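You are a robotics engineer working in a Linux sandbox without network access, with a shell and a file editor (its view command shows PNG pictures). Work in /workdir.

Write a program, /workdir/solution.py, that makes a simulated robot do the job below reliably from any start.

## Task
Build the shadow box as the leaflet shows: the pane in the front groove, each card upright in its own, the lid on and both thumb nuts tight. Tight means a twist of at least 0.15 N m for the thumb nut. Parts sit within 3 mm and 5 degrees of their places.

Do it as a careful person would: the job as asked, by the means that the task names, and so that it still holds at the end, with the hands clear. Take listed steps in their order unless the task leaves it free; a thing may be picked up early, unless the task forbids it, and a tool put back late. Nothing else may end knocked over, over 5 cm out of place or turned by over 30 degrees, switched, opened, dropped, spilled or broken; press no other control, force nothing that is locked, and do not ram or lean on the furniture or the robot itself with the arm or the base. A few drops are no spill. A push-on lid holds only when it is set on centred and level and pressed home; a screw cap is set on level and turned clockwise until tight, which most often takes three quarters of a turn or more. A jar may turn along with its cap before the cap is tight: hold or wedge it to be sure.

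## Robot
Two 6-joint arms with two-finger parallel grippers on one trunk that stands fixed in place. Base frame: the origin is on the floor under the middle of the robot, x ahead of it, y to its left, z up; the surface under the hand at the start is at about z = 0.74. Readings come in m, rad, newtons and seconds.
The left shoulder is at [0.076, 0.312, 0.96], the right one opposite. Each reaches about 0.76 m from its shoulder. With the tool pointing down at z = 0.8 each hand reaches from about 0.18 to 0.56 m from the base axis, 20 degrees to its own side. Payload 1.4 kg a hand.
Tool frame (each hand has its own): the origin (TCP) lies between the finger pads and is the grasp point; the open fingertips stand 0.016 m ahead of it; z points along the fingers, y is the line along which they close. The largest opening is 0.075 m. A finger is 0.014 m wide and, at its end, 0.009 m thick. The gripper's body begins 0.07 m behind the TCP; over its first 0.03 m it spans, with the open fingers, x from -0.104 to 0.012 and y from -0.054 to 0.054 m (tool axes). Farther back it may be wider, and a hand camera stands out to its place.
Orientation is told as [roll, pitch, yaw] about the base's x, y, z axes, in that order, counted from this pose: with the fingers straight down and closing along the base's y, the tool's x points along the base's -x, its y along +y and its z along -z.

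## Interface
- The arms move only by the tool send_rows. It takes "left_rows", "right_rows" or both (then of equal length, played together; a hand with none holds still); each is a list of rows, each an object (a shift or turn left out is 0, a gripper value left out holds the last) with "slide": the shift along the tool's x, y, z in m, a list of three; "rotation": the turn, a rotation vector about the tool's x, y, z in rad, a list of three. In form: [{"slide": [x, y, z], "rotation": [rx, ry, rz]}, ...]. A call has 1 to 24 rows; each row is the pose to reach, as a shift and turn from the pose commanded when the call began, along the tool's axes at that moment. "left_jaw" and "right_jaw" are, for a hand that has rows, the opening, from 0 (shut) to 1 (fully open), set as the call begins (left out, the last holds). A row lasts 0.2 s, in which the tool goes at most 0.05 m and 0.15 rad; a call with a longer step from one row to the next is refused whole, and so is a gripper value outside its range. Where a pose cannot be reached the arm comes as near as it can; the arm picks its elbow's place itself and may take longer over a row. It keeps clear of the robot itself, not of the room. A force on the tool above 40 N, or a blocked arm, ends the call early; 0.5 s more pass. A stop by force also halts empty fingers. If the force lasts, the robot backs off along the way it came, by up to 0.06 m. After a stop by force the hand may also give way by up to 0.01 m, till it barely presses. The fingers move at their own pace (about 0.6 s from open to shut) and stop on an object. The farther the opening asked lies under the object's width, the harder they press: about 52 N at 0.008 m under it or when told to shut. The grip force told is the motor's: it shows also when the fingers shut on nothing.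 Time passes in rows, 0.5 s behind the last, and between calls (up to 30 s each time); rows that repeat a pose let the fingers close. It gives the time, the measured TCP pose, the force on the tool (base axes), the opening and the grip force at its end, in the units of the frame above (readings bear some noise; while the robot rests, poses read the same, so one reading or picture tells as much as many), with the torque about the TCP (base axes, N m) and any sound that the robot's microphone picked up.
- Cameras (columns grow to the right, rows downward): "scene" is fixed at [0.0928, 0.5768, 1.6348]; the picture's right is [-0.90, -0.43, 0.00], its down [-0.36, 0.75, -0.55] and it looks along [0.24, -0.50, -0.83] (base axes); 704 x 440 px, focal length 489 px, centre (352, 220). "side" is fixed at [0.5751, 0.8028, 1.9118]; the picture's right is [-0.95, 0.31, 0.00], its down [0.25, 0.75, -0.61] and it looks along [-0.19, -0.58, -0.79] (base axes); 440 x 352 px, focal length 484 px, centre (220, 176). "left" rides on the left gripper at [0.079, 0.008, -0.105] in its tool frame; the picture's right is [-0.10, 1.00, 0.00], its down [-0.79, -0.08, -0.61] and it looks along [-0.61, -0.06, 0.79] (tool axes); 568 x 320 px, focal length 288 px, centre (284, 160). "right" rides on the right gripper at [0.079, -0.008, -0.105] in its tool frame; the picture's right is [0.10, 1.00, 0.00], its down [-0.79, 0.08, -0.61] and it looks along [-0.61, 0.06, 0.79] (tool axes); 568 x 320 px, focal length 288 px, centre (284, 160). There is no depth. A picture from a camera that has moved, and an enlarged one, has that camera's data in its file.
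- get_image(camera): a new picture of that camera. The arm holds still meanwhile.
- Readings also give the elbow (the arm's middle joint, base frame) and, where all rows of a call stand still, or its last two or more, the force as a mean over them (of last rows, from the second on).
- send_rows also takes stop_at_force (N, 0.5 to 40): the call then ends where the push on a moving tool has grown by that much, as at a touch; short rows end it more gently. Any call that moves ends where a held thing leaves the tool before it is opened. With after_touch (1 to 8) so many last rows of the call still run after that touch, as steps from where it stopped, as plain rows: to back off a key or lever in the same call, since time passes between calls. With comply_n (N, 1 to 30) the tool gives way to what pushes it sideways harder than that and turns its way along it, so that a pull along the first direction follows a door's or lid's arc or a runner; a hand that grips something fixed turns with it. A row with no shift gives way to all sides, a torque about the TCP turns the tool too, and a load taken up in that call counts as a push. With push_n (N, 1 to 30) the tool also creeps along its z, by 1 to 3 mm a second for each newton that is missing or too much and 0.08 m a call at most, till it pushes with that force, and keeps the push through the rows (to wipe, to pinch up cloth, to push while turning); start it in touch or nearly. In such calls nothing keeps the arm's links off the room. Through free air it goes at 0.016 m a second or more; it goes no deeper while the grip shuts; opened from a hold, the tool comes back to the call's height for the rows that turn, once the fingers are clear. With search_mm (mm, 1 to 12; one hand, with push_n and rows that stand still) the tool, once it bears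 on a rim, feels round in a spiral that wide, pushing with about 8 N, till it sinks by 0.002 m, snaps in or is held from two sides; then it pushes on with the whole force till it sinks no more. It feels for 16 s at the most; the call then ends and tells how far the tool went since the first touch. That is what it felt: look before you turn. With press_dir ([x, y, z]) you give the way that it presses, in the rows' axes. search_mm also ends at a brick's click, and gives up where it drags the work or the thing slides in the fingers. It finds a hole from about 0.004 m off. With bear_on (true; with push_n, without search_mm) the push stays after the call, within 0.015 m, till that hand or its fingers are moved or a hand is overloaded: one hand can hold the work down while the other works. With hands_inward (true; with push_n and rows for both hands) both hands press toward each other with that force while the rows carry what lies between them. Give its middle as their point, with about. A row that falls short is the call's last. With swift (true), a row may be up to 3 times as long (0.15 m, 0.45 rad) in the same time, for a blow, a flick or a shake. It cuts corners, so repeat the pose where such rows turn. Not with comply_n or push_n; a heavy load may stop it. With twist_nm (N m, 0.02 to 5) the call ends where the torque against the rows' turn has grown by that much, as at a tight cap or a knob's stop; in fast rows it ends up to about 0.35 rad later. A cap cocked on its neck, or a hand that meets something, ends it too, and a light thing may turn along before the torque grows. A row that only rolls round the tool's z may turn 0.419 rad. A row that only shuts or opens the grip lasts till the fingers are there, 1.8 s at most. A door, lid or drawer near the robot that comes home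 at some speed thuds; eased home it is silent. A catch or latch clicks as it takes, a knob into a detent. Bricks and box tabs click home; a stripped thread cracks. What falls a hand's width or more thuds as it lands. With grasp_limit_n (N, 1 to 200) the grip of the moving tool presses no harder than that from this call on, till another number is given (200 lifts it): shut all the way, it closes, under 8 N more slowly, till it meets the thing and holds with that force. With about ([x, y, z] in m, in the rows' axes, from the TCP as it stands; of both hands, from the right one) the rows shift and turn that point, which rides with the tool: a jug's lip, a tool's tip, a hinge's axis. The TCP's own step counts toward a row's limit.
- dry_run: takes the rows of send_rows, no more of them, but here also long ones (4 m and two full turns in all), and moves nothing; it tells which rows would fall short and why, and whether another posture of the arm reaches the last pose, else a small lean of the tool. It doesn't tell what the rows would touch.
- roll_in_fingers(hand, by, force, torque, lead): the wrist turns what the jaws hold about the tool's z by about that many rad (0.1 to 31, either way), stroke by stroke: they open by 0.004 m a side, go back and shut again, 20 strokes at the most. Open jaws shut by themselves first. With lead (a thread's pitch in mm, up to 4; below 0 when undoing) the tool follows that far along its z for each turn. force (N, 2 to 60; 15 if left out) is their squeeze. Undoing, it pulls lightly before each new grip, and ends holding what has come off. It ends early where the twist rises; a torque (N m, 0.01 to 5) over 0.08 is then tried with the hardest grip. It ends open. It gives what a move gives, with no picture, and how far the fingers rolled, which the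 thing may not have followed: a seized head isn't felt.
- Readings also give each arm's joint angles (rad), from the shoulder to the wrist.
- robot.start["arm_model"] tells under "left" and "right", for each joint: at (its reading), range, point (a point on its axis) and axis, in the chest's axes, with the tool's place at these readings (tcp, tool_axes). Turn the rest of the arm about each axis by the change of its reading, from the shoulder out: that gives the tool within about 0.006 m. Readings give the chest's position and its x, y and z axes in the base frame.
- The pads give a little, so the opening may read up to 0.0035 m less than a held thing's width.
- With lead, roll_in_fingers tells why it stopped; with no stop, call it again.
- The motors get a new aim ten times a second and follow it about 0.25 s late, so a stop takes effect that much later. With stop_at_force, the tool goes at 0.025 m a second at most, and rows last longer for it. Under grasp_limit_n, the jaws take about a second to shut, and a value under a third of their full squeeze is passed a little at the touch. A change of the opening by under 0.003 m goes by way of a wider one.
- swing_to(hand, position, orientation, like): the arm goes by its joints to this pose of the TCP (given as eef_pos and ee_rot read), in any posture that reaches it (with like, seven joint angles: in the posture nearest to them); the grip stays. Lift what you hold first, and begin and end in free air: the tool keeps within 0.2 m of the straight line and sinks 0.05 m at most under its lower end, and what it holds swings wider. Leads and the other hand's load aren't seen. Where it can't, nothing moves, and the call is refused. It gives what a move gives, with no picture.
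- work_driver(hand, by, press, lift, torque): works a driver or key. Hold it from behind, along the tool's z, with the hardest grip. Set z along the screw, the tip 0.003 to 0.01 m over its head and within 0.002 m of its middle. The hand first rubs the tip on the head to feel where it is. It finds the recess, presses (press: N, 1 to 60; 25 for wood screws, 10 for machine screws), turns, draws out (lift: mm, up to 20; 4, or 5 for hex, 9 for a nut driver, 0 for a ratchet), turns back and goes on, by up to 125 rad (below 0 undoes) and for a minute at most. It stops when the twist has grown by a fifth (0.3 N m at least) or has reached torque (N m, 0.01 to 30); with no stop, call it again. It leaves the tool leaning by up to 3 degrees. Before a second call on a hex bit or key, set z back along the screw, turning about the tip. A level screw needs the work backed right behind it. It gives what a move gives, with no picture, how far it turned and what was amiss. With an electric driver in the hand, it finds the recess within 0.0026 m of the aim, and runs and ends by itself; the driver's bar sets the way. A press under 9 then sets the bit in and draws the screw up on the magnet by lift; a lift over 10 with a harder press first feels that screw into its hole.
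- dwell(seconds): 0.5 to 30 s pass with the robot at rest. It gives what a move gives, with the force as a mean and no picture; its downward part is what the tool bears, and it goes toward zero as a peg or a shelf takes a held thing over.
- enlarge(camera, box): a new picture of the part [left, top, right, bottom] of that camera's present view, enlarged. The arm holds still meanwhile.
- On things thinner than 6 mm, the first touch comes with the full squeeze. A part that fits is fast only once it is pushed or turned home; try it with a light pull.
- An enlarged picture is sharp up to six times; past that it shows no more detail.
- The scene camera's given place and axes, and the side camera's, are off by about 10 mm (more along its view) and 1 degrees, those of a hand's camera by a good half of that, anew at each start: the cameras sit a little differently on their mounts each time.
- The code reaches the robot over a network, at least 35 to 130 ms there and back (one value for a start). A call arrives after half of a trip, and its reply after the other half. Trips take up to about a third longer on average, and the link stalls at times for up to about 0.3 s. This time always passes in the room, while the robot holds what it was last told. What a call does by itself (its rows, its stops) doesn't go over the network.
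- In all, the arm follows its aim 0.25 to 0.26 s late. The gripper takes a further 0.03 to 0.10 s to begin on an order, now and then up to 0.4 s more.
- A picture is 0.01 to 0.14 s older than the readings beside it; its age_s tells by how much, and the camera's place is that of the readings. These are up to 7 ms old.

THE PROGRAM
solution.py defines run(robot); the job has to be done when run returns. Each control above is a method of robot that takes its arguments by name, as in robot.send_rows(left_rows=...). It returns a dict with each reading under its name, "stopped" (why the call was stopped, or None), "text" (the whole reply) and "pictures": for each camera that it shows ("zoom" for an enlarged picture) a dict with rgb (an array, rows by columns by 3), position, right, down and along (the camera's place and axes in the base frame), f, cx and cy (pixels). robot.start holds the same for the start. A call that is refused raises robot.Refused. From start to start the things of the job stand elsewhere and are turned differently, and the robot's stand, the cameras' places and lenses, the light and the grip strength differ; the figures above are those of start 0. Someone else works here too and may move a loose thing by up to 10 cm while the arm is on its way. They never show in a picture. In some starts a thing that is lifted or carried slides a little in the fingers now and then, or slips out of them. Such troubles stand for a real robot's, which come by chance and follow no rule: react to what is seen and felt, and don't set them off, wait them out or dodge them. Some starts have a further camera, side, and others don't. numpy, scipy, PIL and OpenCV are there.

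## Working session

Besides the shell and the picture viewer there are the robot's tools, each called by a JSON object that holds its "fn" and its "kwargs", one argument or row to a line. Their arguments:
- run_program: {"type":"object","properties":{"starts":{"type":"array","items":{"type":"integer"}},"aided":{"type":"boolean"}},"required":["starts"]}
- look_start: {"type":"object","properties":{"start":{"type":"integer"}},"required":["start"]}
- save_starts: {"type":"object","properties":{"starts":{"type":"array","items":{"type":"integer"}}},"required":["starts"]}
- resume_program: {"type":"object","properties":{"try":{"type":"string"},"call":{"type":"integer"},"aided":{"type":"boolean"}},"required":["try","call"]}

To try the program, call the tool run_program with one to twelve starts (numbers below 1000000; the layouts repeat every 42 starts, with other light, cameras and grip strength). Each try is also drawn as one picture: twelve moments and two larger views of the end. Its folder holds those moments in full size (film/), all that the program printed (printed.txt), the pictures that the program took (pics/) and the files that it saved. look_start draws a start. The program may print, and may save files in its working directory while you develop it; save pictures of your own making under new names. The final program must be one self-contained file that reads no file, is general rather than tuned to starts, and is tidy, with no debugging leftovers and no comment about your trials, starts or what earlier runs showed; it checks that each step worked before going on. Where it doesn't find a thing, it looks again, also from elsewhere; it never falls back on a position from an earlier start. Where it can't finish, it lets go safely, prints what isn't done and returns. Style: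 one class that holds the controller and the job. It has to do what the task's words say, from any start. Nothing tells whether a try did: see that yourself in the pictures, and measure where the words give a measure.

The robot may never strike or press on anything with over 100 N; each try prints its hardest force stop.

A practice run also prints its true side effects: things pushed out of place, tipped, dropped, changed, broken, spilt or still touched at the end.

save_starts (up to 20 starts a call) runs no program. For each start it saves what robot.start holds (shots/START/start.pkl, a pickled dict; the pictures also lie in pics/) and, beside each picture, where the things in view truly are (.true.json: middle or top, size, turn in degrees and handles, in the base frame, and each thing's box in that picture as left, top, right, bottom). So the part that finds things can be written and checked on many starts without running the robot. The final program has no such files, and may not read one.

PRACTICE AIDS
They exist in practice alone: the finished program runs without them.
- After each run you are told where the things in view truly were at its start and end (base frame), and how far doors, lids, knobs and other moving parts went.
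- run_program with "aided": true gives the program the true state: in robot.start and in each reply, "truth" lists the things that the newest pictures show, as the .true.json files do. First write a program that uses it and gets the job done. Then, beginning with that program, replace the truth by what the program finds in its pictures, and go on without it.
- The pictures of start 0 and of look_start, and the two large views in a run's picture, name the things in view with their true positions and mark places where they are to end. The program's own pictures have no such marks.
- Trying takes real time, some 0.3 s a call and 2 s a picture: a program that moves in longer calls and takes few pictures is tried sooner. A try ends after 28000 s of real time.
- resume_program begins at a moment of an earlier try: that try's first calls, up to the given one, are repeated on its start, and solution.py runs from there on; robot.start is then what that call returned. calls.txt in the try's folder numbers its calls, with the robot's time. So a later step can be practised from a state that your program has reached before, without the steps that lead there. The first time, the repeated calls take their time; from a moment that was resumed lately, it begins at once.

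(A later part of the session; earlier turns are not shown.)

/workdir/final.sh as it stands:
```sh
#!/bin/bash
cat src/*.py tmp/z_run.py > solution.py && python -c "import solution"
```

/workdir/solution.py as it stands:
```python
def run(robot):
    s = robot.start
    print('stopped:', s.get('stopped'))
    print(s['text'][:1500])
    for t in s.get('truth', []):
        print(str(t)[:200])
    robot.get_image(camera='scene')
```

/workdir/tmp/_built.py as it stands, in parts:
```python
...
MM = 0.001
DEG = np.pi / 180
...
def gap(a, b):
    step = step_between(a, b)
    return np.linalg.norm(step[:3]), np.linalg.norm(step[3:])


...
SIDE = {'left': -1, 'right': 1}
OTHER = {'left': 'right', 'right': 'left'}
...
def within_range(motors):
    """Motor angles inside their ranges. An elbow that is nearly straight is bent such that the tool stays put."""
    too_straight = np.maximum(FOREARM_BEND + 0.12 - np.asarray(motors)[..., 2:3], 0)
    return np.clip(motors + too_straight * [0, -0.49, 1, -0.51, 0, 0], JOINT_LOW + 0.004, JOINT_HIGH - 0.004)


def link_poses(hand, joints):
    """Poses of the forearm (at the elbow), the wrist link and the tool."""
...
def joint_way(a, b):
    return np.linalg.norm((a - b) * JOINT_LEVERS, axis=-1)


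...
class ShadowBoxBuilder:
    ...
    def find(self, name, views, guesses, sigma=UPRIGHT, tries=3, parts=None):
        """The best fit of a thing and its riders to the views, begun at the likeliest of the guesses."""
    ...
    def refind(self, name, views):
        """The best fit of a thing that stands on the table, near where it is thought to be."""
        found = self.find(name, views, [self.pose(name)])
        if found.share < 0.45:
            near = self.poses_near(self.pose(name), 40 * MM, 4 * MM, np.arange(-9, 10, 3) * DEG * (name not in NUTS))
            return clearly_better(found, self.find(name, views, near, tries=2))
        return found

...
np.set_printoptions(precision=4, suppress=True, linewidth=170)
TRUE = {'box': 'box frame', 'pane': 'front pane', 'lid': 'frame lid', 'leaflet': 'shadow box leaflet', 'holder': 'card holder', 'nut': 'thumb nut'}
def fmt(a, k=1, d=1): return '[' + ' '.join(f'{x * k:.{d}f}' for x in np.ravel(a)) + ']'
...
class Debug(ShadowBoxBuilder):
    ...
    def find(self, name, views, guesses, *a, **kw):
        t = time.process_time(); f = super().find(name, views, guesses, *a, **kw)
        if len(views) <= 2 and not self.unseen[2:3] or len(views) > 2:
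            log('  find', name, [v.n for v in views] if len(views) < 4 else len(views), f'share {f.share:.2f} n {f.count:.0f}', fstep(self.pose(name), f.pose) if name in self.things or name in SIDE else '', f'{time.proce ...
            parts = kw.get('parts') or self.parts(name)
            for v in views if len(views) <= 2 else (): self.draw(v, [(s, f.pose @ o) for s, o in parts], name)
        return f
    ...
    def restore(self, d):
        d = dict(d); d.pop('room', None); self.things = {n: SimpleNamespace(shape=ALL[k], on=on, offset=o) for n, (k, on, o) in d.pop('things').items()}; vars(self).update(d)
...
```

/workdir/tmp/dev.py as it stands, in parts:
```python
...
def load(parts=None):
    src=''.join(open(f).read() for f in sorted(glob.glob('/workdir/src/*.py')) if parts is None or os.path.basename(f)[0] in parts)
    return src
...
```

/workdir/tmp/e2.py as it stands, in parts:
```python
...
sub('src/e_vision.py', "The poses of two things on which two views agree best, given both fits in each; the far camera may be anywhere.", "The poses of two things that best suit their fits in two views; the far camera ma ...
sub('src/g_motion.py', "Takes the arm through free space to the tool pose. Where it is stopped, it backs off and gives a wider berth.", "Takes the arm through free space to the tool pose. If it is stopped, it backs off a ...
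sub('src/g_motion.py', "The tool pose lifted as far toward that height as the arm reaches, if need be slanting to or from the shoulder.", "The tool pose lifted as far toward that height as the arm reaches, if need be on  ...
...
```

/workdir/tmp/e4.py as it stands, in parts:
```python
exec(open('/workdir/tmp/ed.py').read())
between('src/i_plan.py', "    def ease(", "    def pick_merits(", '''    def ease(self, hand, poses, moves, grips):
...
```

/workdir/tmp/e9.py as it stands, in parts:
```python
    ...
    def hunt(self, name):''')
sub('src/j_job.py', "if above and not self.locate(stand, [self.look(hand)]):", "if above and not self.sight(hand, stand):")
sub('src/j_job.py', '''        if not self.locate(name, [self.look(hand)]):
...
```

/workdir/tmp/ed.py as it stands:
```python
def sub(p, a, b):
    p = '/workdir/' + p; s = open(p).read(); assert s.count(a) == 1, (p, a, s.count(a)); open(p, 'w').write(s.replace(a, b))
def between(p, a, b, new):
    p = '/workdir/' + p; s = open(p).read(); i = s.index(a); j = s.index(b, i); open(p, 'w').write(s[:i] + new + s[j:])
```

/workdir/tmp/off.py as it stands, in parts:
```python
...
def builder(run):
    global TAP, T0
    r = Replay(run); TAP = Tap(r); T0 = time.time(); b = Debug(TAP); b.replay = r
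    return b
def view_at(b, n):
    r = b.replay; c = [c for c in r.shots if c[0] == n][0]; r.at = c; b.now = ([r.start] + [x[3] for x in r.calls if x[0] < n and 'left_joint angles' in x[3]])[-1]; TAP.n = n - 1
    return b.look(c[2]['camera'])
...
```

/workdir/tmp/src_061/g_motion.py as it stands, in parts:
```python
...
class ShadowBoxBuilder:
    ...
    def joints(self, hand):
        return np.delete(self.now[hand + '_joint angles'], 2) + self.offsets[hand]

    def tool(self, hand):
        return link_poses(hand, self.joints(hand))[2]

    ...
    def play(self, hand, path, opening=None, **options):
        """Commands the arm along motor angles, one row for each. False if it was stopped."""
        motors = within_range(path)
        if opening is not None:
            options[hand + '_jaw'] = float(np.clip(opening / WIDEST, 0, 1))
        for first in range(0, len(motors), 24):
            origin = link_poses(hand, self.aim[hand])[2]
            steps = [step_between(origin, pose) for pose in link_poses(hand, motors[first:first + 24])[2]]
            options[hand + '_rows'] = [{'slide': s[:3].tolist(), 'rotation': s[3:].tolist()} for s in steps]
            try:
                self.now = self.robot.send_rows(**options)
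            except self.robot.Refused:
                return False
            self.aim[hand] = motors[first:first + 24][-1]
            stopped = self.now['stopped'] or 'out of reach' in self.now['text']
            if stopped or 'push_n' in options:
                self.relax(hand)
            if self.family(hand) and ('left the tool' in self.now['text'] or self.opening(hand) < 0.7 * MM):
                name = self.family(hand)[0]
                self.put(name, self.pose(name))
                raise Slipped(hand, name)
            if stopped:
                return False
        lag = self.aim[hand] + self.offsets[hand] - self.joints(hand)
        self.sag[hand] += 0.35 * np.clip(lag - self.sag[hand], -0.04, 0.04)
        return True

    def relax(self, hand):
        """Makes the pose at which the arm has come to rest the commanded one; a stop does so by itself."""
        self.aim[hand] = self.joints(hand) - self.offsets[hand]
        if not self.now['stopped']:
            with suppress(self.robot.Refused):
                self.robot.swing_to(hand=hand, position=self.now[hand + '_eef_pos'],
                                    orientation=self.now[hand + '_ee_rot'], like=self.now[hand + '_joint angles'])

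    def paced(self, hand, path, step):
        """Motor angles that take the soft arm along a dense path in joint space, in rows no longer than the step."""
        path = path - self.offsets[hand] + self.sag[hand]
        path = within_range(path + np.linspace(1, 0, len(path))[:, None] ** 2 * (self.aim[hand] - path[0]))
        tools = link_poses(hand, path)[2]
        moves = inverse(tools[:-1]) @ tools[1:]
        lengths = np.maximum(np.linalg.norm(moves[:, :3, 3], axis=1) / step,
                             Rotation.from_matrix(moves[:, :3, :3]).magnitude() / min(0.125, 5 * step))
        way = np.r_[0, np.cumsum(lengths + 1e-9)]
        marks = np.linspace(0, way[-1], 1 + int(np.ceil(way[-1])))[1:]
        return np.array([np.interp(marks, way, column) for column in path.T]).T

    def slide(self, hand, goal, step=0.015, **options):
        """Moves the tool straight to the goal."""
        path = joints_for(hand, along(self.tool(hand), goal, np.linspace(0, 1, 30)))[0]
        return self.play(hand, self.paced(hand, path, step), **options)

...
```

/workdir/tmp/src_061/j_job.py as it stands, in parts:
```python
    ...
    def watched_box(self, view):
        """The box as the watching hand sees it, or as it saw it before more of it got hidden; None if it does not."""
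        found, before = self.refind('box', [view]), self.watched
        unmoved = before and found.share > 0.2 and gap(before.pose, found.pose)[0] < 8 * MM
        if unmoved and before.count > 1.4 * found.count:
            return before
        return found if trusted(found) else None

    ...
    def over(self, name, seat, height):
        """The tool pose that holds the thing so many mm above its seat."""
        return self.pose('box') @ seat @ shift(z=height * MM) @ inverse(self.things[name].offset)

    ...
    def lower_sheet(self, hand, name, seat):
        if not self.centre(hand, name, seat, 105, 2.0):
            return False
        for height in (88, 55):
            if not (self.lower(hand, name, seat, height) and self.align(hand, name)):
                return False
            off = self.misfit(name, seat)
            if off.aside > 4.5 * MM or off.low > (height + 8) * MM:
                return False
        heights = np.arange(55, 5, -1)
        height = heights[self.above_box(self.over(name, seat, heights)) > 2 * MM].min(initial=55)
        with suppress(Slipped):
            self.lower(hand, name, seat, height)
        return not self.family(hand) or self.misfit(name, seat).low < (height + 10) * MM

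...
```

```bash
cd /tmp/w && cat > /tmp/t6.py <<'E'
exec(open('/workdir/tmp/off.py').read())
rows = []
for f in sorted(glob.glob('/workdir/runs/0[4-6]*/dump.pkl')):
    d = os.path.dirname(f)
    try: states, calls = pickle.load(open(f, 'rb'))[:2]
    except Exception as e: continue
    reps = {c[0]: c[3] for c in calls if isinstance(c[3], dict) and 'left_joint angles' in c[3]}
    ks = np.array(sorted(reps))
    for k, s in states.items():
        if not (ks <= k).any(): continue
        rep = reps[ks[ks <= k].max()]
        for h in SIDE:
            q = np.delete(rep[h + '_joint angles'], 2)
            g = gap(link_poses(h, s['aim'][h])[2], link_poses(h, q)[2])
            rows.append((round(g[0] * 1e3, 1), round(g[1] / DEG, 1), os.path.basename(d), k, h, rep[h + '_grip_width'], round(q[2], 2), round(float(joint_way(q, s['aim'][h])) * 1e3, 1)))
a = np.array([r[:2] + r[-1:] for r in rows]); print(len(a)); print(np.percentile(a, [50, 90, 99, 99.9, 100], axis=0))
for r in sorted(rows, reverse=True)[:12]: print(r)
print()
for r in sorted(rows, key=lambda r: -r[1])[:12]: print(r)
E
python /tmp/t6.py; cd /workdir; grep -h "travel [lr]" runs/0[4-5]*/log.txt | python -c "
import sys,re,numpy as np
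L=[l for l in sys.stdin]
d=np.array([np.linalg.norm([float(x) for x in re.search(r'left \[(.*?)\]',l).group(1).split()]) for l in L])
print(len(d),np.percentile(d,[50,90,99,99.9,100]))
for i in np.argsort(-d)[:10]: print(L[i].strip())
"; grep -h "limit at" runs/0[4-6]*/log.txt | cut -c1-260 | head -20
```

```text
12356
[[   2.        0.5       4.    ]
 [   4.        0.8       8.9   ]
 [   9.1       2.       16.6   ]
 [  15.8       2.7      24.6645]
 [ 297.9     100.8    1037.3   ]]
(np.float64(297.9), np.float64(100.8), '046_start383', 243, 'right', 0.0162, np.float64(2.23), 1037.3)
(np.float64(70.7), np.float64(28.3), '043_start393', 67, 'left', 0.0078, np.float64(0.44), 130.5)
(np.float64(47.7), np.float64(12.5), '045_start398', 110, 'left', 0.0016, np.float64(1.05), 44.7)
(np.float64(22.2), np.float64(0.5), '044_start393', 67, 'left', 0.0078, np.float64(0.44), 26.4)
(np.float64(16.0), np.float64(4.8), '040_start306', 283, 'right', 0.0018, np.float64(1.7), 17.3)
(np.float64(15.8), np.float64(2.2), '051_start423', 1638, 'left', 0.075, np.float64(1.07), 23.6)
(np.float64(15.8), np.float64(2.2), '051_start423', 1632, 'left', 0.075, np.float64(1.07), 23.6)
(np.float64(15.8), np.float64(2.2), '051_start423', 1629, 'left', 0.075, np.float64(1.07), 23.6)
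(np.float64(15.8), np.float64(2.2), '051_start423', 1626, 'left', 0.075, np.float64(1.07), 23.6)
(np.float64(15.8), np.float64(2.2), '051_start423', 1619, 'left', 0.075, np.float64(1.07), 23.6)
(np.float64(15.8), np.float64(2.2), '051_start423', 1612, 'left', 0.075, np.float64(1.07), 23.6)
(np.float64(15.8), np.float64(2.2), '051_start423', 1609, 'left', 0.075, np.float64(1.07), 23.6)

(np.float64(297.9), np.float64(100.8), '046_start383', 243, 'right', 0.0162, np.float64(2.23), 1037.3)
(np.float64(70.7), np.float64(28.3), '043_start393', 67, 'left', 0.0078, np.float64(0.44), 130.5)
(np.float64(47.7), np.float64(12.5), '045_start398', 110, 'left', 0.0016, np.float64(1.05), 44.7)
(np.float64(16.0), np.float64(4.8), '040_start306', 283, 'right', 0.0018, np.float64(1.7), 17.3)
(np.float64(13.2), np.float64(3.8), '040_start306', 276, 'right', 0.0018, np.float64(1.7), 14.3)
(np.float64(10.3), np.float64(3.2), '040_start306', 269, 'right', 0.0018, np.float64(1.7), 11.7)
(np.float64(7.5), np.float64(2.8), '051_start423', 273, 'right', 0.0245, np.float64(1.71), 10.1)
(np.float64(8.5), np.float64(2.8), '051_start423', 1609, 'right', 0.0225, np.float64(1.93), 11.2)
(np.float64(10.2), np.float64(2.7), '051_start423', 1396, 'left', 0.075, np.float64(2.83), 11.2)
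(np.float64(10.6), np.float64(2.7), '051_start423', 1401, 'left', 0.075, np.float64(2.84), 10.8)
(np.float64(10.6), np.float64(2.7), '051_start423', 1404, 'left', 0.075, np.float64(2.84), 10.8)
(np.float64(10.6), np.float64(2.7), '051_start423', 1407, 'left', 0.075, np.float64(2.84), 10.8)
3115 [ 2.30217289  4.35798104  8.90558158 25.29032342 48.91564167]
108   203s     travel l [0.321 -0.097 0.994] left [-41.1 19.2 -18.3] room 0.50 free 44 w 1.6
47   102s     travel l [0.554 0.157 0.913] left [-28.1 6.1 -5.8] room 0.11 free 46 w 28.4
363   610s     travel l [0.354 -0.110 0.817] left [2.6 -1.3 26.8] room 0.03 free 17 w 43.7
84   171s     travel l [0.508 0.158 0.897] left [-12.4 -1.8 22.7] room 0.39 free 13 w 28.4
127   235s     travel r [0.588 -0.295 0.897] left [-19.3 -1.9 -6.1] room 0.08 free 35 w 28.0
73   150s     travel r [0.166 -0.213 1.000] left [-15.9 10.4 3.8] room 0.11 free 46 w 75.1
491   862s     travel r [0.349 -0.290 0.815] left [-13.1 -10.1 -5.6] room 0.81 free 45 w 60.7
75   160s     travel l [0.303 0.241 1.298] left [-12.5 10.2 1.1] room 0.14 free 100 w 74.5
294   466s     travel r [0.280 -0.054 0.990] left [-7.9 12.5 -0.2] room 0.23 free 26 w 1.8
100   188s     travel r [0.330 0.096 0.826] left [1.7 10.9 7.6] room 0.50 free 21 w 44.5
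254   402s   ! send_rows | stops so far: 1, the hardest at 40 N stopped in row 1 (right hand): the force on the tool passed its limit at 40 N (the readings are from after the stop); the commanded pose is now the measured one
255   403s   ! send_rows | stops so far: 2, the hardest at 40 N stopped in row 1 (right hand): the force on the tool passed its limit at 40 N (the readings are from after the stop); the commanded pose is now the measured one
307   471s   ! send_rows | stops so far: 3, the hardest at 40 N stopped in row 3 (right hand): the force on the tool passed its limit at 40 N (the readings are from after the stop); the commanded pose is now the measured one
255   402s   ! send_rows | stops so far: 3, the hardest at 40 N stopped in row 3 (right hand): the force on the tool passed its limit at 40 N (the readings are from after the stop); the commanded pose is now the measured one
259   408s   ! send_rows | stops so far: 4, the hardest at 40 N stopped in row 2 (right hand): the force on the tool passed its limit at 40 N (the readings are from after the stop); the commanded pose is now the measured one
  8    10s   ! send_rows | stops so far: 1, the hardest at 40 N stopped in row 2 (right hand): the force on the tool passed its limit at 40 N (the readings are from after the stop); the commanded pose is now the measured one
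 15    19s   ! send_rows | stops so far: 2, the hardest at 40 N stopped in row 2 (right hand): the force on the tool passed its limit at 40 N (the readings are from after the stop); the commanded pose is now the measured one
 16    21s   ! send_rows | stops so far: 3, the hardest at 40 N stopped in row 2 (right hand): the force on the tool passed its limit at 40 N (the readings are from after the stop); the commanded pose is now the measured one
493   863s   ! send_rows | stops so far: 2, the hardest at 51 N stopped in row 2 (right hand): the force on the tool passed its limit at 51 N (the readings are from after the stop); the commanded pose is now the measured one
495   866s   ! send_rows | stops so far: 3, the hardest at 62 N stopped in row 3 (right hand): the force on the tool passed its limit at 62 N (the readings are from after the stop); the commanded pose is now the measured one
497   869s   ! send_rows | stops so far: 4, the hardest at 62 N stopped in row 3 (right hand): the force on the tool passed its limit at 56 N (the readings are from after the stop); the commanded pose is now the measured one
500   874s   ! send_rows | stops so far: 5, the hardest at 69 N stopped in row 3 (right hand): the force on the tool passed its limit at 69 N (the readings are from after the stop); the commanded pose is now the measured one
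502   877s   ! send_rows | stops so far: 6, the hardest at 69 N stopped in row 5 (right hand): the force on the tool passed its limit at 65 N (the readings are from after the stop); the commanded pose is now the measured one
504   881s   ! send_rows | stops so far: 7, the hardest at 69 N stopped in row 5 (right hand): the force on the tool passed its limit at 46 N (the readings are from after the stop); the commanded pose is now the measured one
506   885s   ! send_rows | stops so far: 8, the hardest at 69 N stopped in row 5 (right hand): the force on the tool passed its limit at 53 N (the readings are from after the stop); the commanded pose is now the measured one
508   889s   ! send_rows | stops so far: 9, the hardest at 69 N stopped in row 6 (right hand): the force on the tool passed its limit at 50 N (the readings are from after the stop); the commanded pose is now the measured one
510   893s   ! send_rows | stops so far: 10, the hardest at 69 N stopped in row 5 (right hand): the force on the tool passed its limit at 59 N (the readings are from after the stop); the commanded pose is now the measured one
512   897s   ! send_rows | stops so far: 11, the hardest at 69 N stopped in row 5 (right hand): the force on the tool passed its limit at 51 N (the readings are from after the stop); the commanded pose is now the measured one
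514   901s   ! send_rows | stops so far: 12, the hardest at 69 N stopped in row 7 (right hand): the force on the tool passed its limit at 49 N (the readings are from after the stop); the commanded pose is now the measured one
516   905s   ! send_rows | stops so far: 13, the hardest at 69 N stopped in row 5 (right hand): the force on the tool passed its limit at 47 N (the readings are from after the stop); the commanded pose is now the measured one
```

```bash
cd /workdir && awk '$1>=92 && $1<=116' runs/045_start398/log.txt | grep -v "find " | cut -c1-330; echo; awk '$1>=56 && $1<=68' runs/043_start393/log.txt | grep -v "find " | cut -c1-330; cat > /tmp/t7.py <<'E'
import pickle, numpy as np
np.set_printoptions(precision=3, suppress=True, linewidth=200)
for run, lo, hi in (('045_start398', 98, 110), ('043_start393', 58, 67)):
    states, calls = pickle.load(open(f'/workdir/runs/{run}/dump.pkl', 'rb'))[:2]
    for c in calls:
        if lo <= c[0] <= hi and 'left_joint angles' in c[3]:
            r = c[3]; print(c[0], c[1], {k: v for k, v in c[2].items() if 'rows' in k}, r['t'], np.delete(r['left_joint angles'], 2), r['left_eef_pos'], r['left_ft_force'], r['stopped'])
    for k, s in states.items():
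        if lo <= k <= hi: print('state', k, s['aim']['left'], s['sag']['left'], s['offsets']['left'])
E
python /tmp/t7.py
```

```text
 92   176s     slide l [0.0 0.0 60.0] left [1.2 -1.1 2.5][0.3 0.2 -0.2] F [-4.1 1.5 -2.7] w 15.6
 93   180s     travel l [0.551 0.183 0.914] left [0.4 1.0 -1.7] room 0.59 free 43 w 75.0
 96   181s RECOVERED [{'name': 'backing card', 'centre': [0.589, 0.141, 0.796], 'size': [0.14, 0.003, 0.1], 'yaw': -63.0, 'tilt': 2, 'foot_top_z': [0.746, 0.846]}]
 96   181s ==  before backing real 234s cpu 75s
 96   181s GRASP backing left [-33 0 100] tilt -30
 97   185s     travel l [0.569 0.176 0.897] left [-0.8 -1.8 -1.0] room 0.28 free 40 w 28.2
 99   188s     slide l [-1.2 0.5 -33.0] left [-0.8 -0.1 1.3][-0.1 -0.2 -0.2] F [-4.4 -0.2 0.1] w 28.2
100   189s     slide l [0.5 -1.2 -24.7] left [-0.5 0.1 2.0][-0.2 -0.2 -0.2] F [0.2 -0.8 0.4] w 28.2
101   190s     slide l [0.7 -1.3 -1.5] left [-3.0 0.4 -1.9][-0.1 -0.2 0.2] F [-1.4 0.4 0.0] w 28.2
102   191s     slide l [1.2 -1.2 3.2] left [-1.4 0.5 -1.8][-0.1 -0.1 0.1] F [-1.7 0.0 0.2] w 28.2
103   192s     slide l [0.7 0.0 2.3] left [-1.4 0.5 -1.8][-0.1 -0.1 0.1] F [-1.5 0.3 -0.7] w 28.2
104   192s     slide l [0.7 0.0 2.3] left [0.9 -1.0 -0.2][0.2 0.2 -0.0] F [-2.6 -0.2 -0.4] w 28.2
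105   194s   grasped True w 1.5
106   196s     slide l [-10.1 2.4 130.0] left [-1.3 1.5 -0.5][0.4 -0.4 -0.1] F [-4.3 1.2 -2.9] w 1.5
107   199s     travel r [0.378 -0.300 1.129] left [4.0 -5.4 0.1] room 0.54 free 100 w 75.2
108   203s     travel l [0.321 -0.097 0.994] left [-41.1 19.2 -18.3] room 0.50 free 44 w 1.6
109   207s     travel r [0.251 -0.239 0.993] left [-0.9 -0.8 -2.1] room 0.48 free 51 w 75.2
112   208s Traceback (most recent call last):
112   208s end real 262s cpu 79s

99 send_rows {'left_rows': 3} 187.5 [ 0.162  0.897  0.979  0.92   1.107 -0.883] [0.5784, 0.1702, 0.8749] [-4.4, -0.2, 0.1] None
100 send_rows {'left_rows': 2} 189.1 [ 0.162  0.913  1.042  0.843  1.107 -0.883] [0.5782, 0.1704, 0.8517] [0.2, -0.8, 0.4] None
101 send_rows {'left_rows': 1} 189.9 [ 0.162  0.913  1.061  0.822  1.107 -0.876] [0.5773, 0.1701, 0.8472] [-1.4, 0.4, 0.0] None
102 send_rows {'left_rows': 1} 190.8 [ 0.164  0.913  1.058  0.822  1.107 -0.874] [0.578, 0.1692, 0.8484] [-1.7, 0.0, 0.2] None
103 send_rows {'left_rows': 1} 191.7 [ 0.164  0.913  1.058  0.822  1.107 -0.874] [0.578, 0.1692, 0.8485] [-1.5, 0.3, -0.7] None
104 send_rows {'left_rows': 1} 192.5 [ 0.164  0.913  1.049  0.824  1.107 -0.874] [0.5804, 0.1692, 0.8509] [-2.6, -0.2, -0.4] None
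105 send_rows {'left_rows': 3} 194.0 [ 0.166  0.911  1.056  0.82   1.107 -0.876] [0.5791, 0.1686, 0.8493] [3.7, 0.1, 0.6] None
106 send_rows {'left_rows': 9} 196.4 [ 0.168  0.908  0.541  1.337  1.117 -0.876] [0.5662, 0.1716, 0.9791] [-4.3, 1.2, -2.9] None
107 send_rows {'right_rows': 7} 198.7 [ 0.168  0.908  0.532  1.34   1.119 -0.876] [0.5664, 0.1714, 0.9808] [-4.0, 0.7, -3.2] None
108 send_rows {'left_rows': 16} 202.7 [ 0.932  0.553  1.044  0.904  1.33  -0.679] [0.3608, -0.1272, 1.0231] [8.4, -3.0, 8.2] None
109 send_rows {'right_rows': 10} 206.8 [ 0.932  0.552  1.049  0.902  1.323 -0.679] [0.3601, -0.1275, 1.023] [7.3, -2.5, 8.1] None
110 send_rows {'right_rows': 1} 207.7 [ 0.932  0.552  1.049  0.902  1.323 -0.679] [0.36, -0.1276, 1.023] [7.5, -3.0, 8.0] None
state 110 [ 0.941  0.554  1.064  1.047  1.241 -0.593] [ 0.003  0.009 -0.009  0.032 -0.021  0.017] [-0.011  0.014 -0.004  0.045  0.015  0.023]
58 send_rows {'right_rows': 3} 121.5 [ 0.255 -0.257  0.911  1.393  1.574  0.01 ] [0.3, 0.2373, 1.2966] [0.5, 0.4, 0.2] None
59 send_rows {'right_rows': 5} 123.2 [ 0.257 -0.257  0.911  1.393  1.574  0.01 ] [0.3, 0.2373, 1.2966] [-0.4, 0.4, 0.3] None
61 send_rows {'left_rows': 15} 127.6 [ 0.054  1.075  0.576  1.332  0.888 -1.316] [0.5821, 0.1999, 0.8974] [-6.0, -0.9, -0.8] None
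63 send_rows {'left_rows': 3} 130.1 [ 0.047  1.08   0.688  1.229  0.883 -1.339] [0.5837, 0.2023, 0.8664] [-5.4, -0.8, -1.6] None
64 send_rows {'left_rows': 2} 131.6 [ 0.047  1.101  0.742  1.162  0.876 -1.347] [0.5847, 0.2018, 0.8429] [1.3, -0.6, 0.8] None
65 send_rows {'left_rows': 3} 133.0 [ 0.047  1.101  0.749  1.157  0.876 -1.347] [0.5846, 0.202, 0.8413] [-3.1, -0.4, 0.1] None
66 send_rows {'left_rows': 4} 134.4 [ 0.047  1.127  0.494  1.377  0.876 -1.347] [0.5853, 0.2019, 0.8924] [2.5, -1.2, 0.4] None
67 send_rows {'left_rows': 3} 135.8 [ 0.047  1.148  0.445  1.405  0.876 -1.347] [0.5862, 0.2013, 0.8944] [-2.9, 0.4, -0.7] None
state 67 [-0.009  1.001  0.634  1.37   1.128 -0.978] [-0.001 -0.002  0.002 -0.001 -0.     0.001] [-0.037  0.004  0.008 -0.003 -0.034 -0.014]
```

```bash
cd /workdir && ls runs/045_start398/pics/*.png | tail -6; ls runs/045_start398/film; tail -22 runs/045_start398/log.txt | cut -c1-200
```

```text
runs/045_start398/pics/109_scene.png
runs/045_start398/pics/114_left.png
runs/045_start398/pics/115_scene.png
runs/045_start398/pics/117_left.png
runs/045_start398/pics/132_zoom.png
runs/045_start398/pics/133_left.png
00_0s.png
01_11s.png
02_27s.png
03_40s.png
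04_51s.png
05_65s.png
06_108s.png
07_128s.png
08_147s.png
09_165s.png
10_193s.png
11_208s.png
  File "solution.py", line 1655, in insert
    hand, seat = self.set_down(name, self.lower_sheet)
                 ~~~~~~~~~~~~~^^^^^^^^^^^^^^^^^^^^^^^^
  File "solution.py", line 1610, in set_down
    if lowering(hand, name, seat):
       ~~~~~~~~^^^^^^^^^^^^^^^^^^
  File "solution.py", line 1620, in lower_sheet
    if not self.centre(hand, name, seat, 105, 2.0):
           ~~~~~~~~~~~^^^^^^^^^^^^^^^^^^^^^^^^^^^^
  File "solution.py", line 1587, in centre
    if not self.align(hand, name) or not close(box, self.pose('box')):
           ~~~~~~~~~~^^^^^^^^^^^^
  File "solution.py", line 1913, in align
    r = super().align(hand, name); k = KINDS[name]
  File "solution.py", line 1527, in align
    views = self.observe(hand, name)
  File "solution.py", line 1505, in observe
    return [near] * seen
           ~~~~~~~^~~~~~
TypeError: can't multiply sequence by non-int of type 'numpy.bool'

112   208s end real 262s cpu 79s
```

View /workdir/runs/045_start398/film.png

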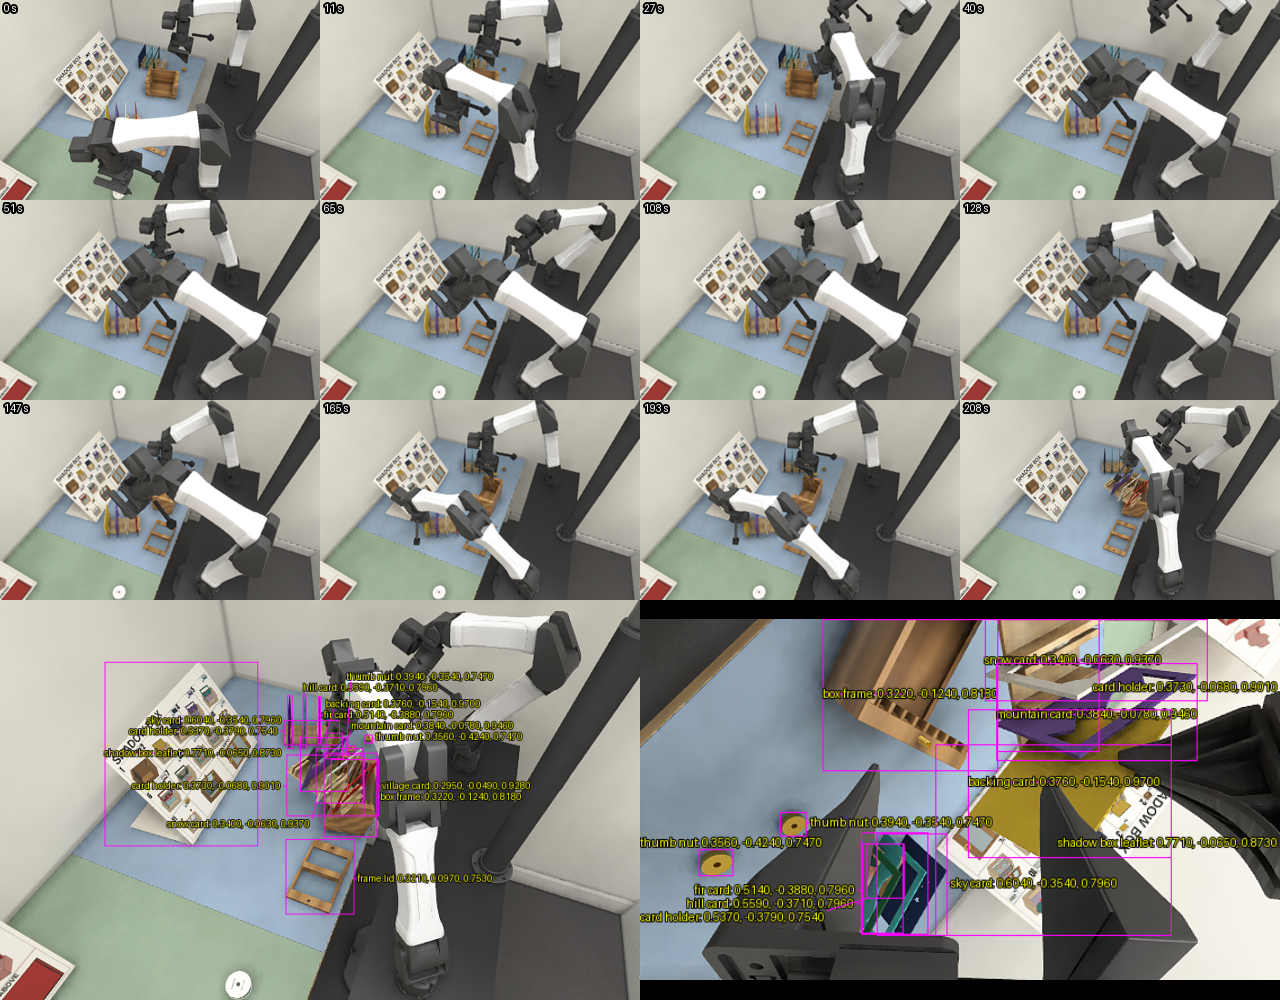

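```bash
cd /workdir && cat > /tmp/e1.py <<'E'
exec(open('/workdir/tmp/ed.py').read())
sub('src/g_motion.py', '''        motors = within_range(path)
        if opening is not None:''', '''        motors, idle = within_range(path), self.tool(OTHER[hand])
        if opening is not None:''')
sub('src/g_motion.py', '''            if stopped or 'push_n' in options:
                self.relax(hand)
''', '''            if self.now['stopped']:
                self.aim[hand] = self.joints(hand) - self.offsets[hand]
            elif stopped or 'push_n' in options:
                self.relax(hand)
            if stopped and gap(idle, self.tool(OTHER[hand]))[0] > 6 * MM:
                self.relax(OTHER[hand])
''')
between('src/g_motion.py', '    def relax(self, hand):', '    def paced(', '''    def relax(self, hand):
        """Makes the pose at which the arm has come to rest the commanded one."""
        self.aim[hand] = self.joints(hand) - self.offsets[hand]
        with suppress(self.robot.Refused):
            self.robot.swing_to(hand=hand, position=self.now[hand + '_eef_pos'],
                                orientation=self.now[hand + '_ee_rot'], like=self.now[hand + '_joint angles'])

''')
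sub('src/j_job.py', '''                return True
            self.slide(hand, self.over(name, seat, height), 0.006, stop_at_force=12)
''', '''                return True
            if off.aside > 15 * MM and off.low < (height + 4) * MM:
                return False
            self.slide(hand, self.over(name, seat, height), 0.006, stop_at_force=12)
''')
sub('src/j_job.py', "if off.aside > 4.5 * MM or off.low > (height + 8) * MM:", "if off.aside > 4.5 * MM or off.high > (height + 8) * MM:")
E
python /tmp/e1.py; cat > /tmp/t8.py <<'E'
exec(open('/workdir/tmp/off.py').read())
import multiprocessing as mp
STILL = np.array([0.05 * MM] * 3 + [0.02 * DEG] * 3)
def job(run):
    out = []
    try: b = builder(run)
    except Exception as e: return out
    r = b.replay; b.draw = lambda *a: None
    for k, s in sorted(r.states.items()):
        if s.get('watched') is None: continue
        nxt = [c for c in r.shots if c[0] == k + 1]
        if not nxt or not [c for c in r.shots if c[0] == k + 2]: continue
        try:
            b.restore(s); v = view_at(b, k + 1)
        except Exception as e: continue
        before = b.watched
        found = b.refind('box', [v])
        g = gap(before.pose, found.pose)
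        if not (found.share > 0.2 and g[0] < 8 * MM and before.count > 1.4 * found.count): continue
        kept = b.find('box', [v], [before.pose], STILL)
        tb = lambda n: [t for c in r.shots if c[0] <= n for t in c[3].get('truth', []) if t['name'] == 'box frame']
        t1, t0 = tb(k + 2), tb(k)
        mv = (round(np.linalg.norm(np.subtract(t1[-1]['centre'], t0[-1]['centre'])) * 1e3, 1), t1[-1]['yaw'] - t0[-1]['yaw']) if t0 and t1 else None
        out.append((os.path.basename(run), k, round(g[0] * 1e3, 1), round(g[1] / DEG, 1), round(before.count), round(found.count), round(found.share, 2), round(kept.count), round(kept.share, 2), mv))
    return out
runs = sorted(os.path.dirname(f) for f in glob.glob('/workdir/runs/0[45]*/dump.pkl') if os.path.getsize(f) > 1e6)[-24:]
print(len(runs))
with mp.Pool(os.cpu_count()) as p: res = [x for o in p.map(job, runs, 1) for x in o]
pickle.dump(res, open('/tmp/t8.pkl', 'wb'))
print(len(res)); a = np.array([x[2:4] for x in res]); print(np.percentile(a, [50, 90, 99, 100], axis=0))
for x in res:
    if x[5] > 1.12 * x[7] + 10 or x[3] > 1.5: print(x, x[5] > 1.12 * x[7] + 10)
E
nproc; cd /tmp/w && time timeout 280 python /tmp/t8.py 2>&1 | tail -70
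```

```text
2
24
real	4m40.012s
user	0m1.271s
sys	0m0.182s
```

```bash
cd /workdir && cat > /tmp/t9.py <<'E'
import glob, re, numpy as np
first, low = [], []
for f in sorted(glob.glob('/workdir/runs/0[345]*/log.txt')):
    name = None
    for l in open(f):
        m = re.search(r'GRASP (\w+)', l)
        if m: name = m.group(1)
        m = re.search(r'ALIGN True \[(.*?)\]\[(.*?)\]', l)
        if m and name in ('backing', 'sky', 'mountain', 'hill', 'village', 'fir', 'snow', 'pane', 'lid', 'first', 'second'):
            p, r = (np.array(g.split(), float) for g in m.groups())
            sheet = name not in ('lid', 'first', 'second')
            half = 70 if sheet else 89 * (name == 'lid')
            tilt = abs(np.sin(np.radians(r[1]))) * half
            aside = np.hypot(p[0], p[1]) + half * abs(np.radians(r[2])) * 0.7
            first.append((name, sheet, aside, p[2] - tilt, p[2] + tilt, f.split('/')[3], l[:4]))
n = len(first); print(n)
h = lambda x: 105 if x[1] else 21 if x[0] == 'lid' else 13
c = [x for x in first if x[2] > 15 and x[3] < h(x) + 4]; print('aside & low', len(c))
for x in c[:30]: print(x)
for H in (88, 55):
    s = [x for x in first if x[1] and abs((x[3] + x[4]) / 2 - H) < 10]
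    print(H, len(s), np.percentile([x[4] - H for x in s], [50, 90, 99, 100]), [x for x in s if x[4] > H + 8 >= x[3] and x[2] < 4.5])
E
python /tmp/t9.py
```

```text
4225
aside & low 6
('second', False, np.float64(19.58979326077741), np.float64(9.8), np.float64(9.8), '034_start64', '498 ')
('second', False, np.float64(19.63797341886377), np.float64(11.4), np.float64(11.4), '034_start64', '505 ')
('second', False, np.float64(19.720547659738052), np.float64(5.9), np.float64(5.9), '034_start64', '512 ')
('second', False, np.float64(19.924858845171276), np.float64(4.3), np.float64(4.3), '034_start64', '519 ')
('second', False, np.float64(19.843638779215873), np.float64(3.6), np.float64(3.6), '034_start64', '526 ')
('second', False, np.float64(20.22003956474863), np.float64(5.0), np.float64(5.0), '034_start64', '533 ')
88 628 [ 0.92217299  2.61425214  4.6591321  10.76505961] []
55 622 [1.73302489 3.49886882 5.54551747 7.01085748] []
```

```bash
pkill -f t8.py; cd /tmp/w && python - <<'E'
s = open('/tmp/t8.py').read()
s = s[:s.index('runs = sorted')] + '''
runs = sorted(os.path.dirname(f) for f in glob.glob('/workdir/runs/0[45]*/dump.pkl') if os.path.getsize(f) > 1e6)[::-1]
t0 = time.time(); res = []
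for run in runs:
    o = job(run); res += o
    print(run, len(o), round(time.time() - t0), flush=True)
    for x in o:
        if x[5] > 1.12 * x[7] + 10 or x[3] > 1.5: print('   ', x, x[5] > 1.12 * x[7] + 10, flush=True)
    if time.time() - t0 > 50: break
a = np.array([x[2:4] for x in res]); print(len(a), np.percentile(a, [50, 90, 99, 100], axis=0))
'''
open('/tmp/t8.py', 'w').write(s)
E
timeout 100 python /tmp/t8.py 2>&1 | tail -70
```

```text
/workdir/runs/057_start36 1 13
/workdir/runs/054_start482 4 26
/workdir/runs/054_start481 4 39
    ('054_start481', 90, np.float64(0.8), np.float64(0.1), 458, 326, np.float64(0.7), 281, np.float64(0.61), (np.float64(0.0), 0.0)) True
    ('054_start481', 322, np.float64(1.2), np.float64(0.2), 495, 265, np.float64(0.72), 182, np.float64(0.49), (np.float64(0.0), 0.0)) True
```

```bash
cd /workdir && grep -n -A6 "^def close" src/a_head.py && cat > /tmp/e2.py <<'E'
exec(open('/workdir/tmp/ed.py').read())
sub('src/j_job.py', "unmoved = before and found.share > 0.2 and gap(before.pose, found.pose)[0] < 8 * MM",
    "unmoved = before and found.share > 0.2 and np.less(gap(before.pose, found.pose), (8 * MM, 2 * DEG)).all()")
E
python /tmp/e2.py; cd /tmp/w && timeout 60 python /tmp/t3.py 2>&1 | tail -40; cd /workdir; diff -r tmp/src_061 src; awk 'length>120' src/*.py
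```

```text
71:def close(a, b):
72-    distance, angle = gap(a, b)
73-    return distance < 0.022 and angle < 0.2
74-
75-
76-def standing(x, y, yaw, z=TABLE):
77-    return shift(x, y, z) @ turn(z=yaw)
104     0s   find box [103] share 0.05 n 21 [-0.6 1.3 -3.3][0.3 0.4 -2.5] 0.1s
104     0s   find box [103] share 0.75 n 392 [-43.8 14.5 -3.5][-0.3 1.1 -15.8] 0.3s
104     0s   find box [104] share 0.67 n 182 [-41.0 20.7 -4.8][1.0 0.7 -15.5] 0.1s
104     0s   find left [104, 103] share 0.36 n 119 [3.5 -0.5 -0.3][-0.6 9.5 0.4] 0.1s
104     0s   find left [104, 103] share 0.59 n 192 [22.7 -0.3 -11.4][-0.5 9.8 -0.1] 0.8s
104     0s   ALIGN True [30.9 47.3 106.9][8.9 -3.4 1.2] 
104     0s    misfit [57.4 102.3 111.4] box [403.1 -66.5 737.6] 149.7 tool [416.0 -82.2 961.9]
112     0s   find box [111] share 0.65 n 167 [-4.2 -1.0 1.0][-1.5 0.2 -3.7] 0.1s
112     0s   find box [112] share 0.83 n 431 [-4.0 4.3 0.5][0.1 0.0 -3.5] 0.1s
112     0s   find left [112, 111] share 0.57 n 186 [0.8 -0.2 -0.7][0.5 -0.9 0.1] 0.2s
112     0s   ALIGN True [-5.1 -5.1 101.6][-1.1 0.0 2.2] 
112     0s    misfit [9.3 101.5 101.7] box [404.1 -72.4 738.3] 146.3 tool [371.7 -100.9 959.1]
120     0s   find box [119] share 0.64 n 225 [-0.4 -6.0 0.2][-1.5 0.4 -0.8] 0.1s
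120     0s   find box [120] share 0.45 n 202 [-0.4 -0.7 0.8][-0.1 0.3 -0.4] 0.1s
120     0s   find left [120, 119] share 0.57 n 184 [1.5 -0.2 0.6][0.3 0.2 -0.3] 0.3s
120     0s   ALIGN True [-2.8 7.3 101.2][0.1 0.1 1.8] 
120     0s    misfit [9.9 101.1 101.4] box [404.8 -71.9 739.2] 145.8 tool [380.1 -92.5 960.1]
127     0s   find box [126] share 0.72 n 278 [-0.1 -5.2 -0.8][-1.5 0.4 -0.3] 0.1s
127     0s   find box [127] share 0.81 n 315 [0.2 -2.0 -0.8][-0.0 0.2 0.1] 0.1s
127     0s   find left [127, 126] share 0.64 n 206 [1.1 0.2 -1.8][-0.1 -0.4 0.1] 0.2s
127     0s   ALIGN True [1.4 6.8 108.0][0.5 -1.5 1.9] 
127     0s    misfit [9.2 106.2 109.8] box [405.4 -70.2 738.5] 146.1 tool [382.1 -93.2 965.0]
131     0s   find box [130] share 0.62 n 213 [-0.2 -3.3 0.1][-1.7 0.3 -0.5] 0.1s
131     0s   find box [131] share 0.84 n 371 [-0.1 -0.9 -0.4][-0.1 0.1 -0.0] 0.1s
131     0s   find left [131, 130] share 0.72 n 209 [0.3 -0.0 -0.0][0.0 0.1 0.0] 0.2s
131     0s   ALIGN True [-0.8 2.3 103.9][0.2 -0.6 -1.9] 
131     0s    misfit [4.7 103.2 104.7] box [405.8 -69.5 738.1] 146.1 tool [379.9 -95.6 960.8]
135     0s   find box [134] share 0.62 n 197 [-0.4 -2.1 0.5][-1.3 0.4 -0.3] 0.1s
135     0s   find box [135] share 0.82 n 323 [0.8 1.0 -1.8][0.0 0.1 -0.1] 0.1s
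135     0s   find left [135, 134] share 0.61 n 185 [-0.6 -0.2 0.1][-0.1 7.3 0.4] 0.2s
135     0s   ALIGN True [-1.1 2.0 96.8][0.5 4.3 -2.0] 
135     0s    misfit [4.5 91.6 102.1] box [404.4 -69.9 736.5] 146.0 tool [384.7 -100.6 951.7]
diff -r tmp/src_061/g_motion.py src/g_motion.py
117c117
<         motors = within_range(path)
---
>         motors, idle = within_range(path), self.tool(OTHER[hand])
130c130,132
<             if stopped or 'push_n' in options:
---
>             if self.now['stopped']:
>                 self.aim[hand] = self.joints(hand) - self.offsets[hand]
>             elif stopped or 'push_n' in options:
131a134,135
>             if stopped and gap(idle, self.tool(OTHER[hand]))[0] > 6 * MM:
>                 self.relax(OTHER[hand])
143c147
<         """Makes the pose at which the arm has come to rest the commanded one; a stop does so by itself."""
---
>         """Makes the pose at which the arm has come to rest the commanded one."""
145,148c149,151
<         if not self.now['stopped']:
<             with suppress(self.robot.Refused):
<                 self.robot.swing_to(hand=hand, position=self.now[hand + '_eef_pos'],
<                                     orientation=self.now[hand + '_ee_rot'], like=self.now[hand + '_joint angles'])
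---
>         with suppress(self.robot.Refused):
>             self.robot.swing_to(hand=hand, position=self.now[hand + '_eef_pos'],
>                                 orientation=self.now[hand + '_ee_rot'], like=self.now[hand + '_joint angles'])
diff -r tmp/src_061/j_job.py src/j_job.py
136c136
<         unmoved = before and found.share > 0.2 and gap(before.pose, found.pose)[0] < 8 * MM
---
>         unmoved = before and found.share > 0.2 and np.less(gap(before.pose, found.pose), (8 * MM, 2 * DEG)).all()
242a243,244
>             if off.aside > 15 * MM and off.low < (height + 4) * MM:
>                 return False
277c279
<             if off.aside > 4.5 * MM or off.low > (height + 8) * MM:
---
>             if off.aside > 4.5 * MM or off.high > (height + 8) * MM:
```

```bash
cd /workdir && ./final.sh && cp solution.py tmp/final_069.py && rm -rf tmp/src_069 && cp -r src tmp/src_069 && wc -l solution.py && tail -5 solution.py
```

```text
1984 solution.py
            self.park(hand)


def run(robot):
    ShadowBoxBuilder(robot).build()
```

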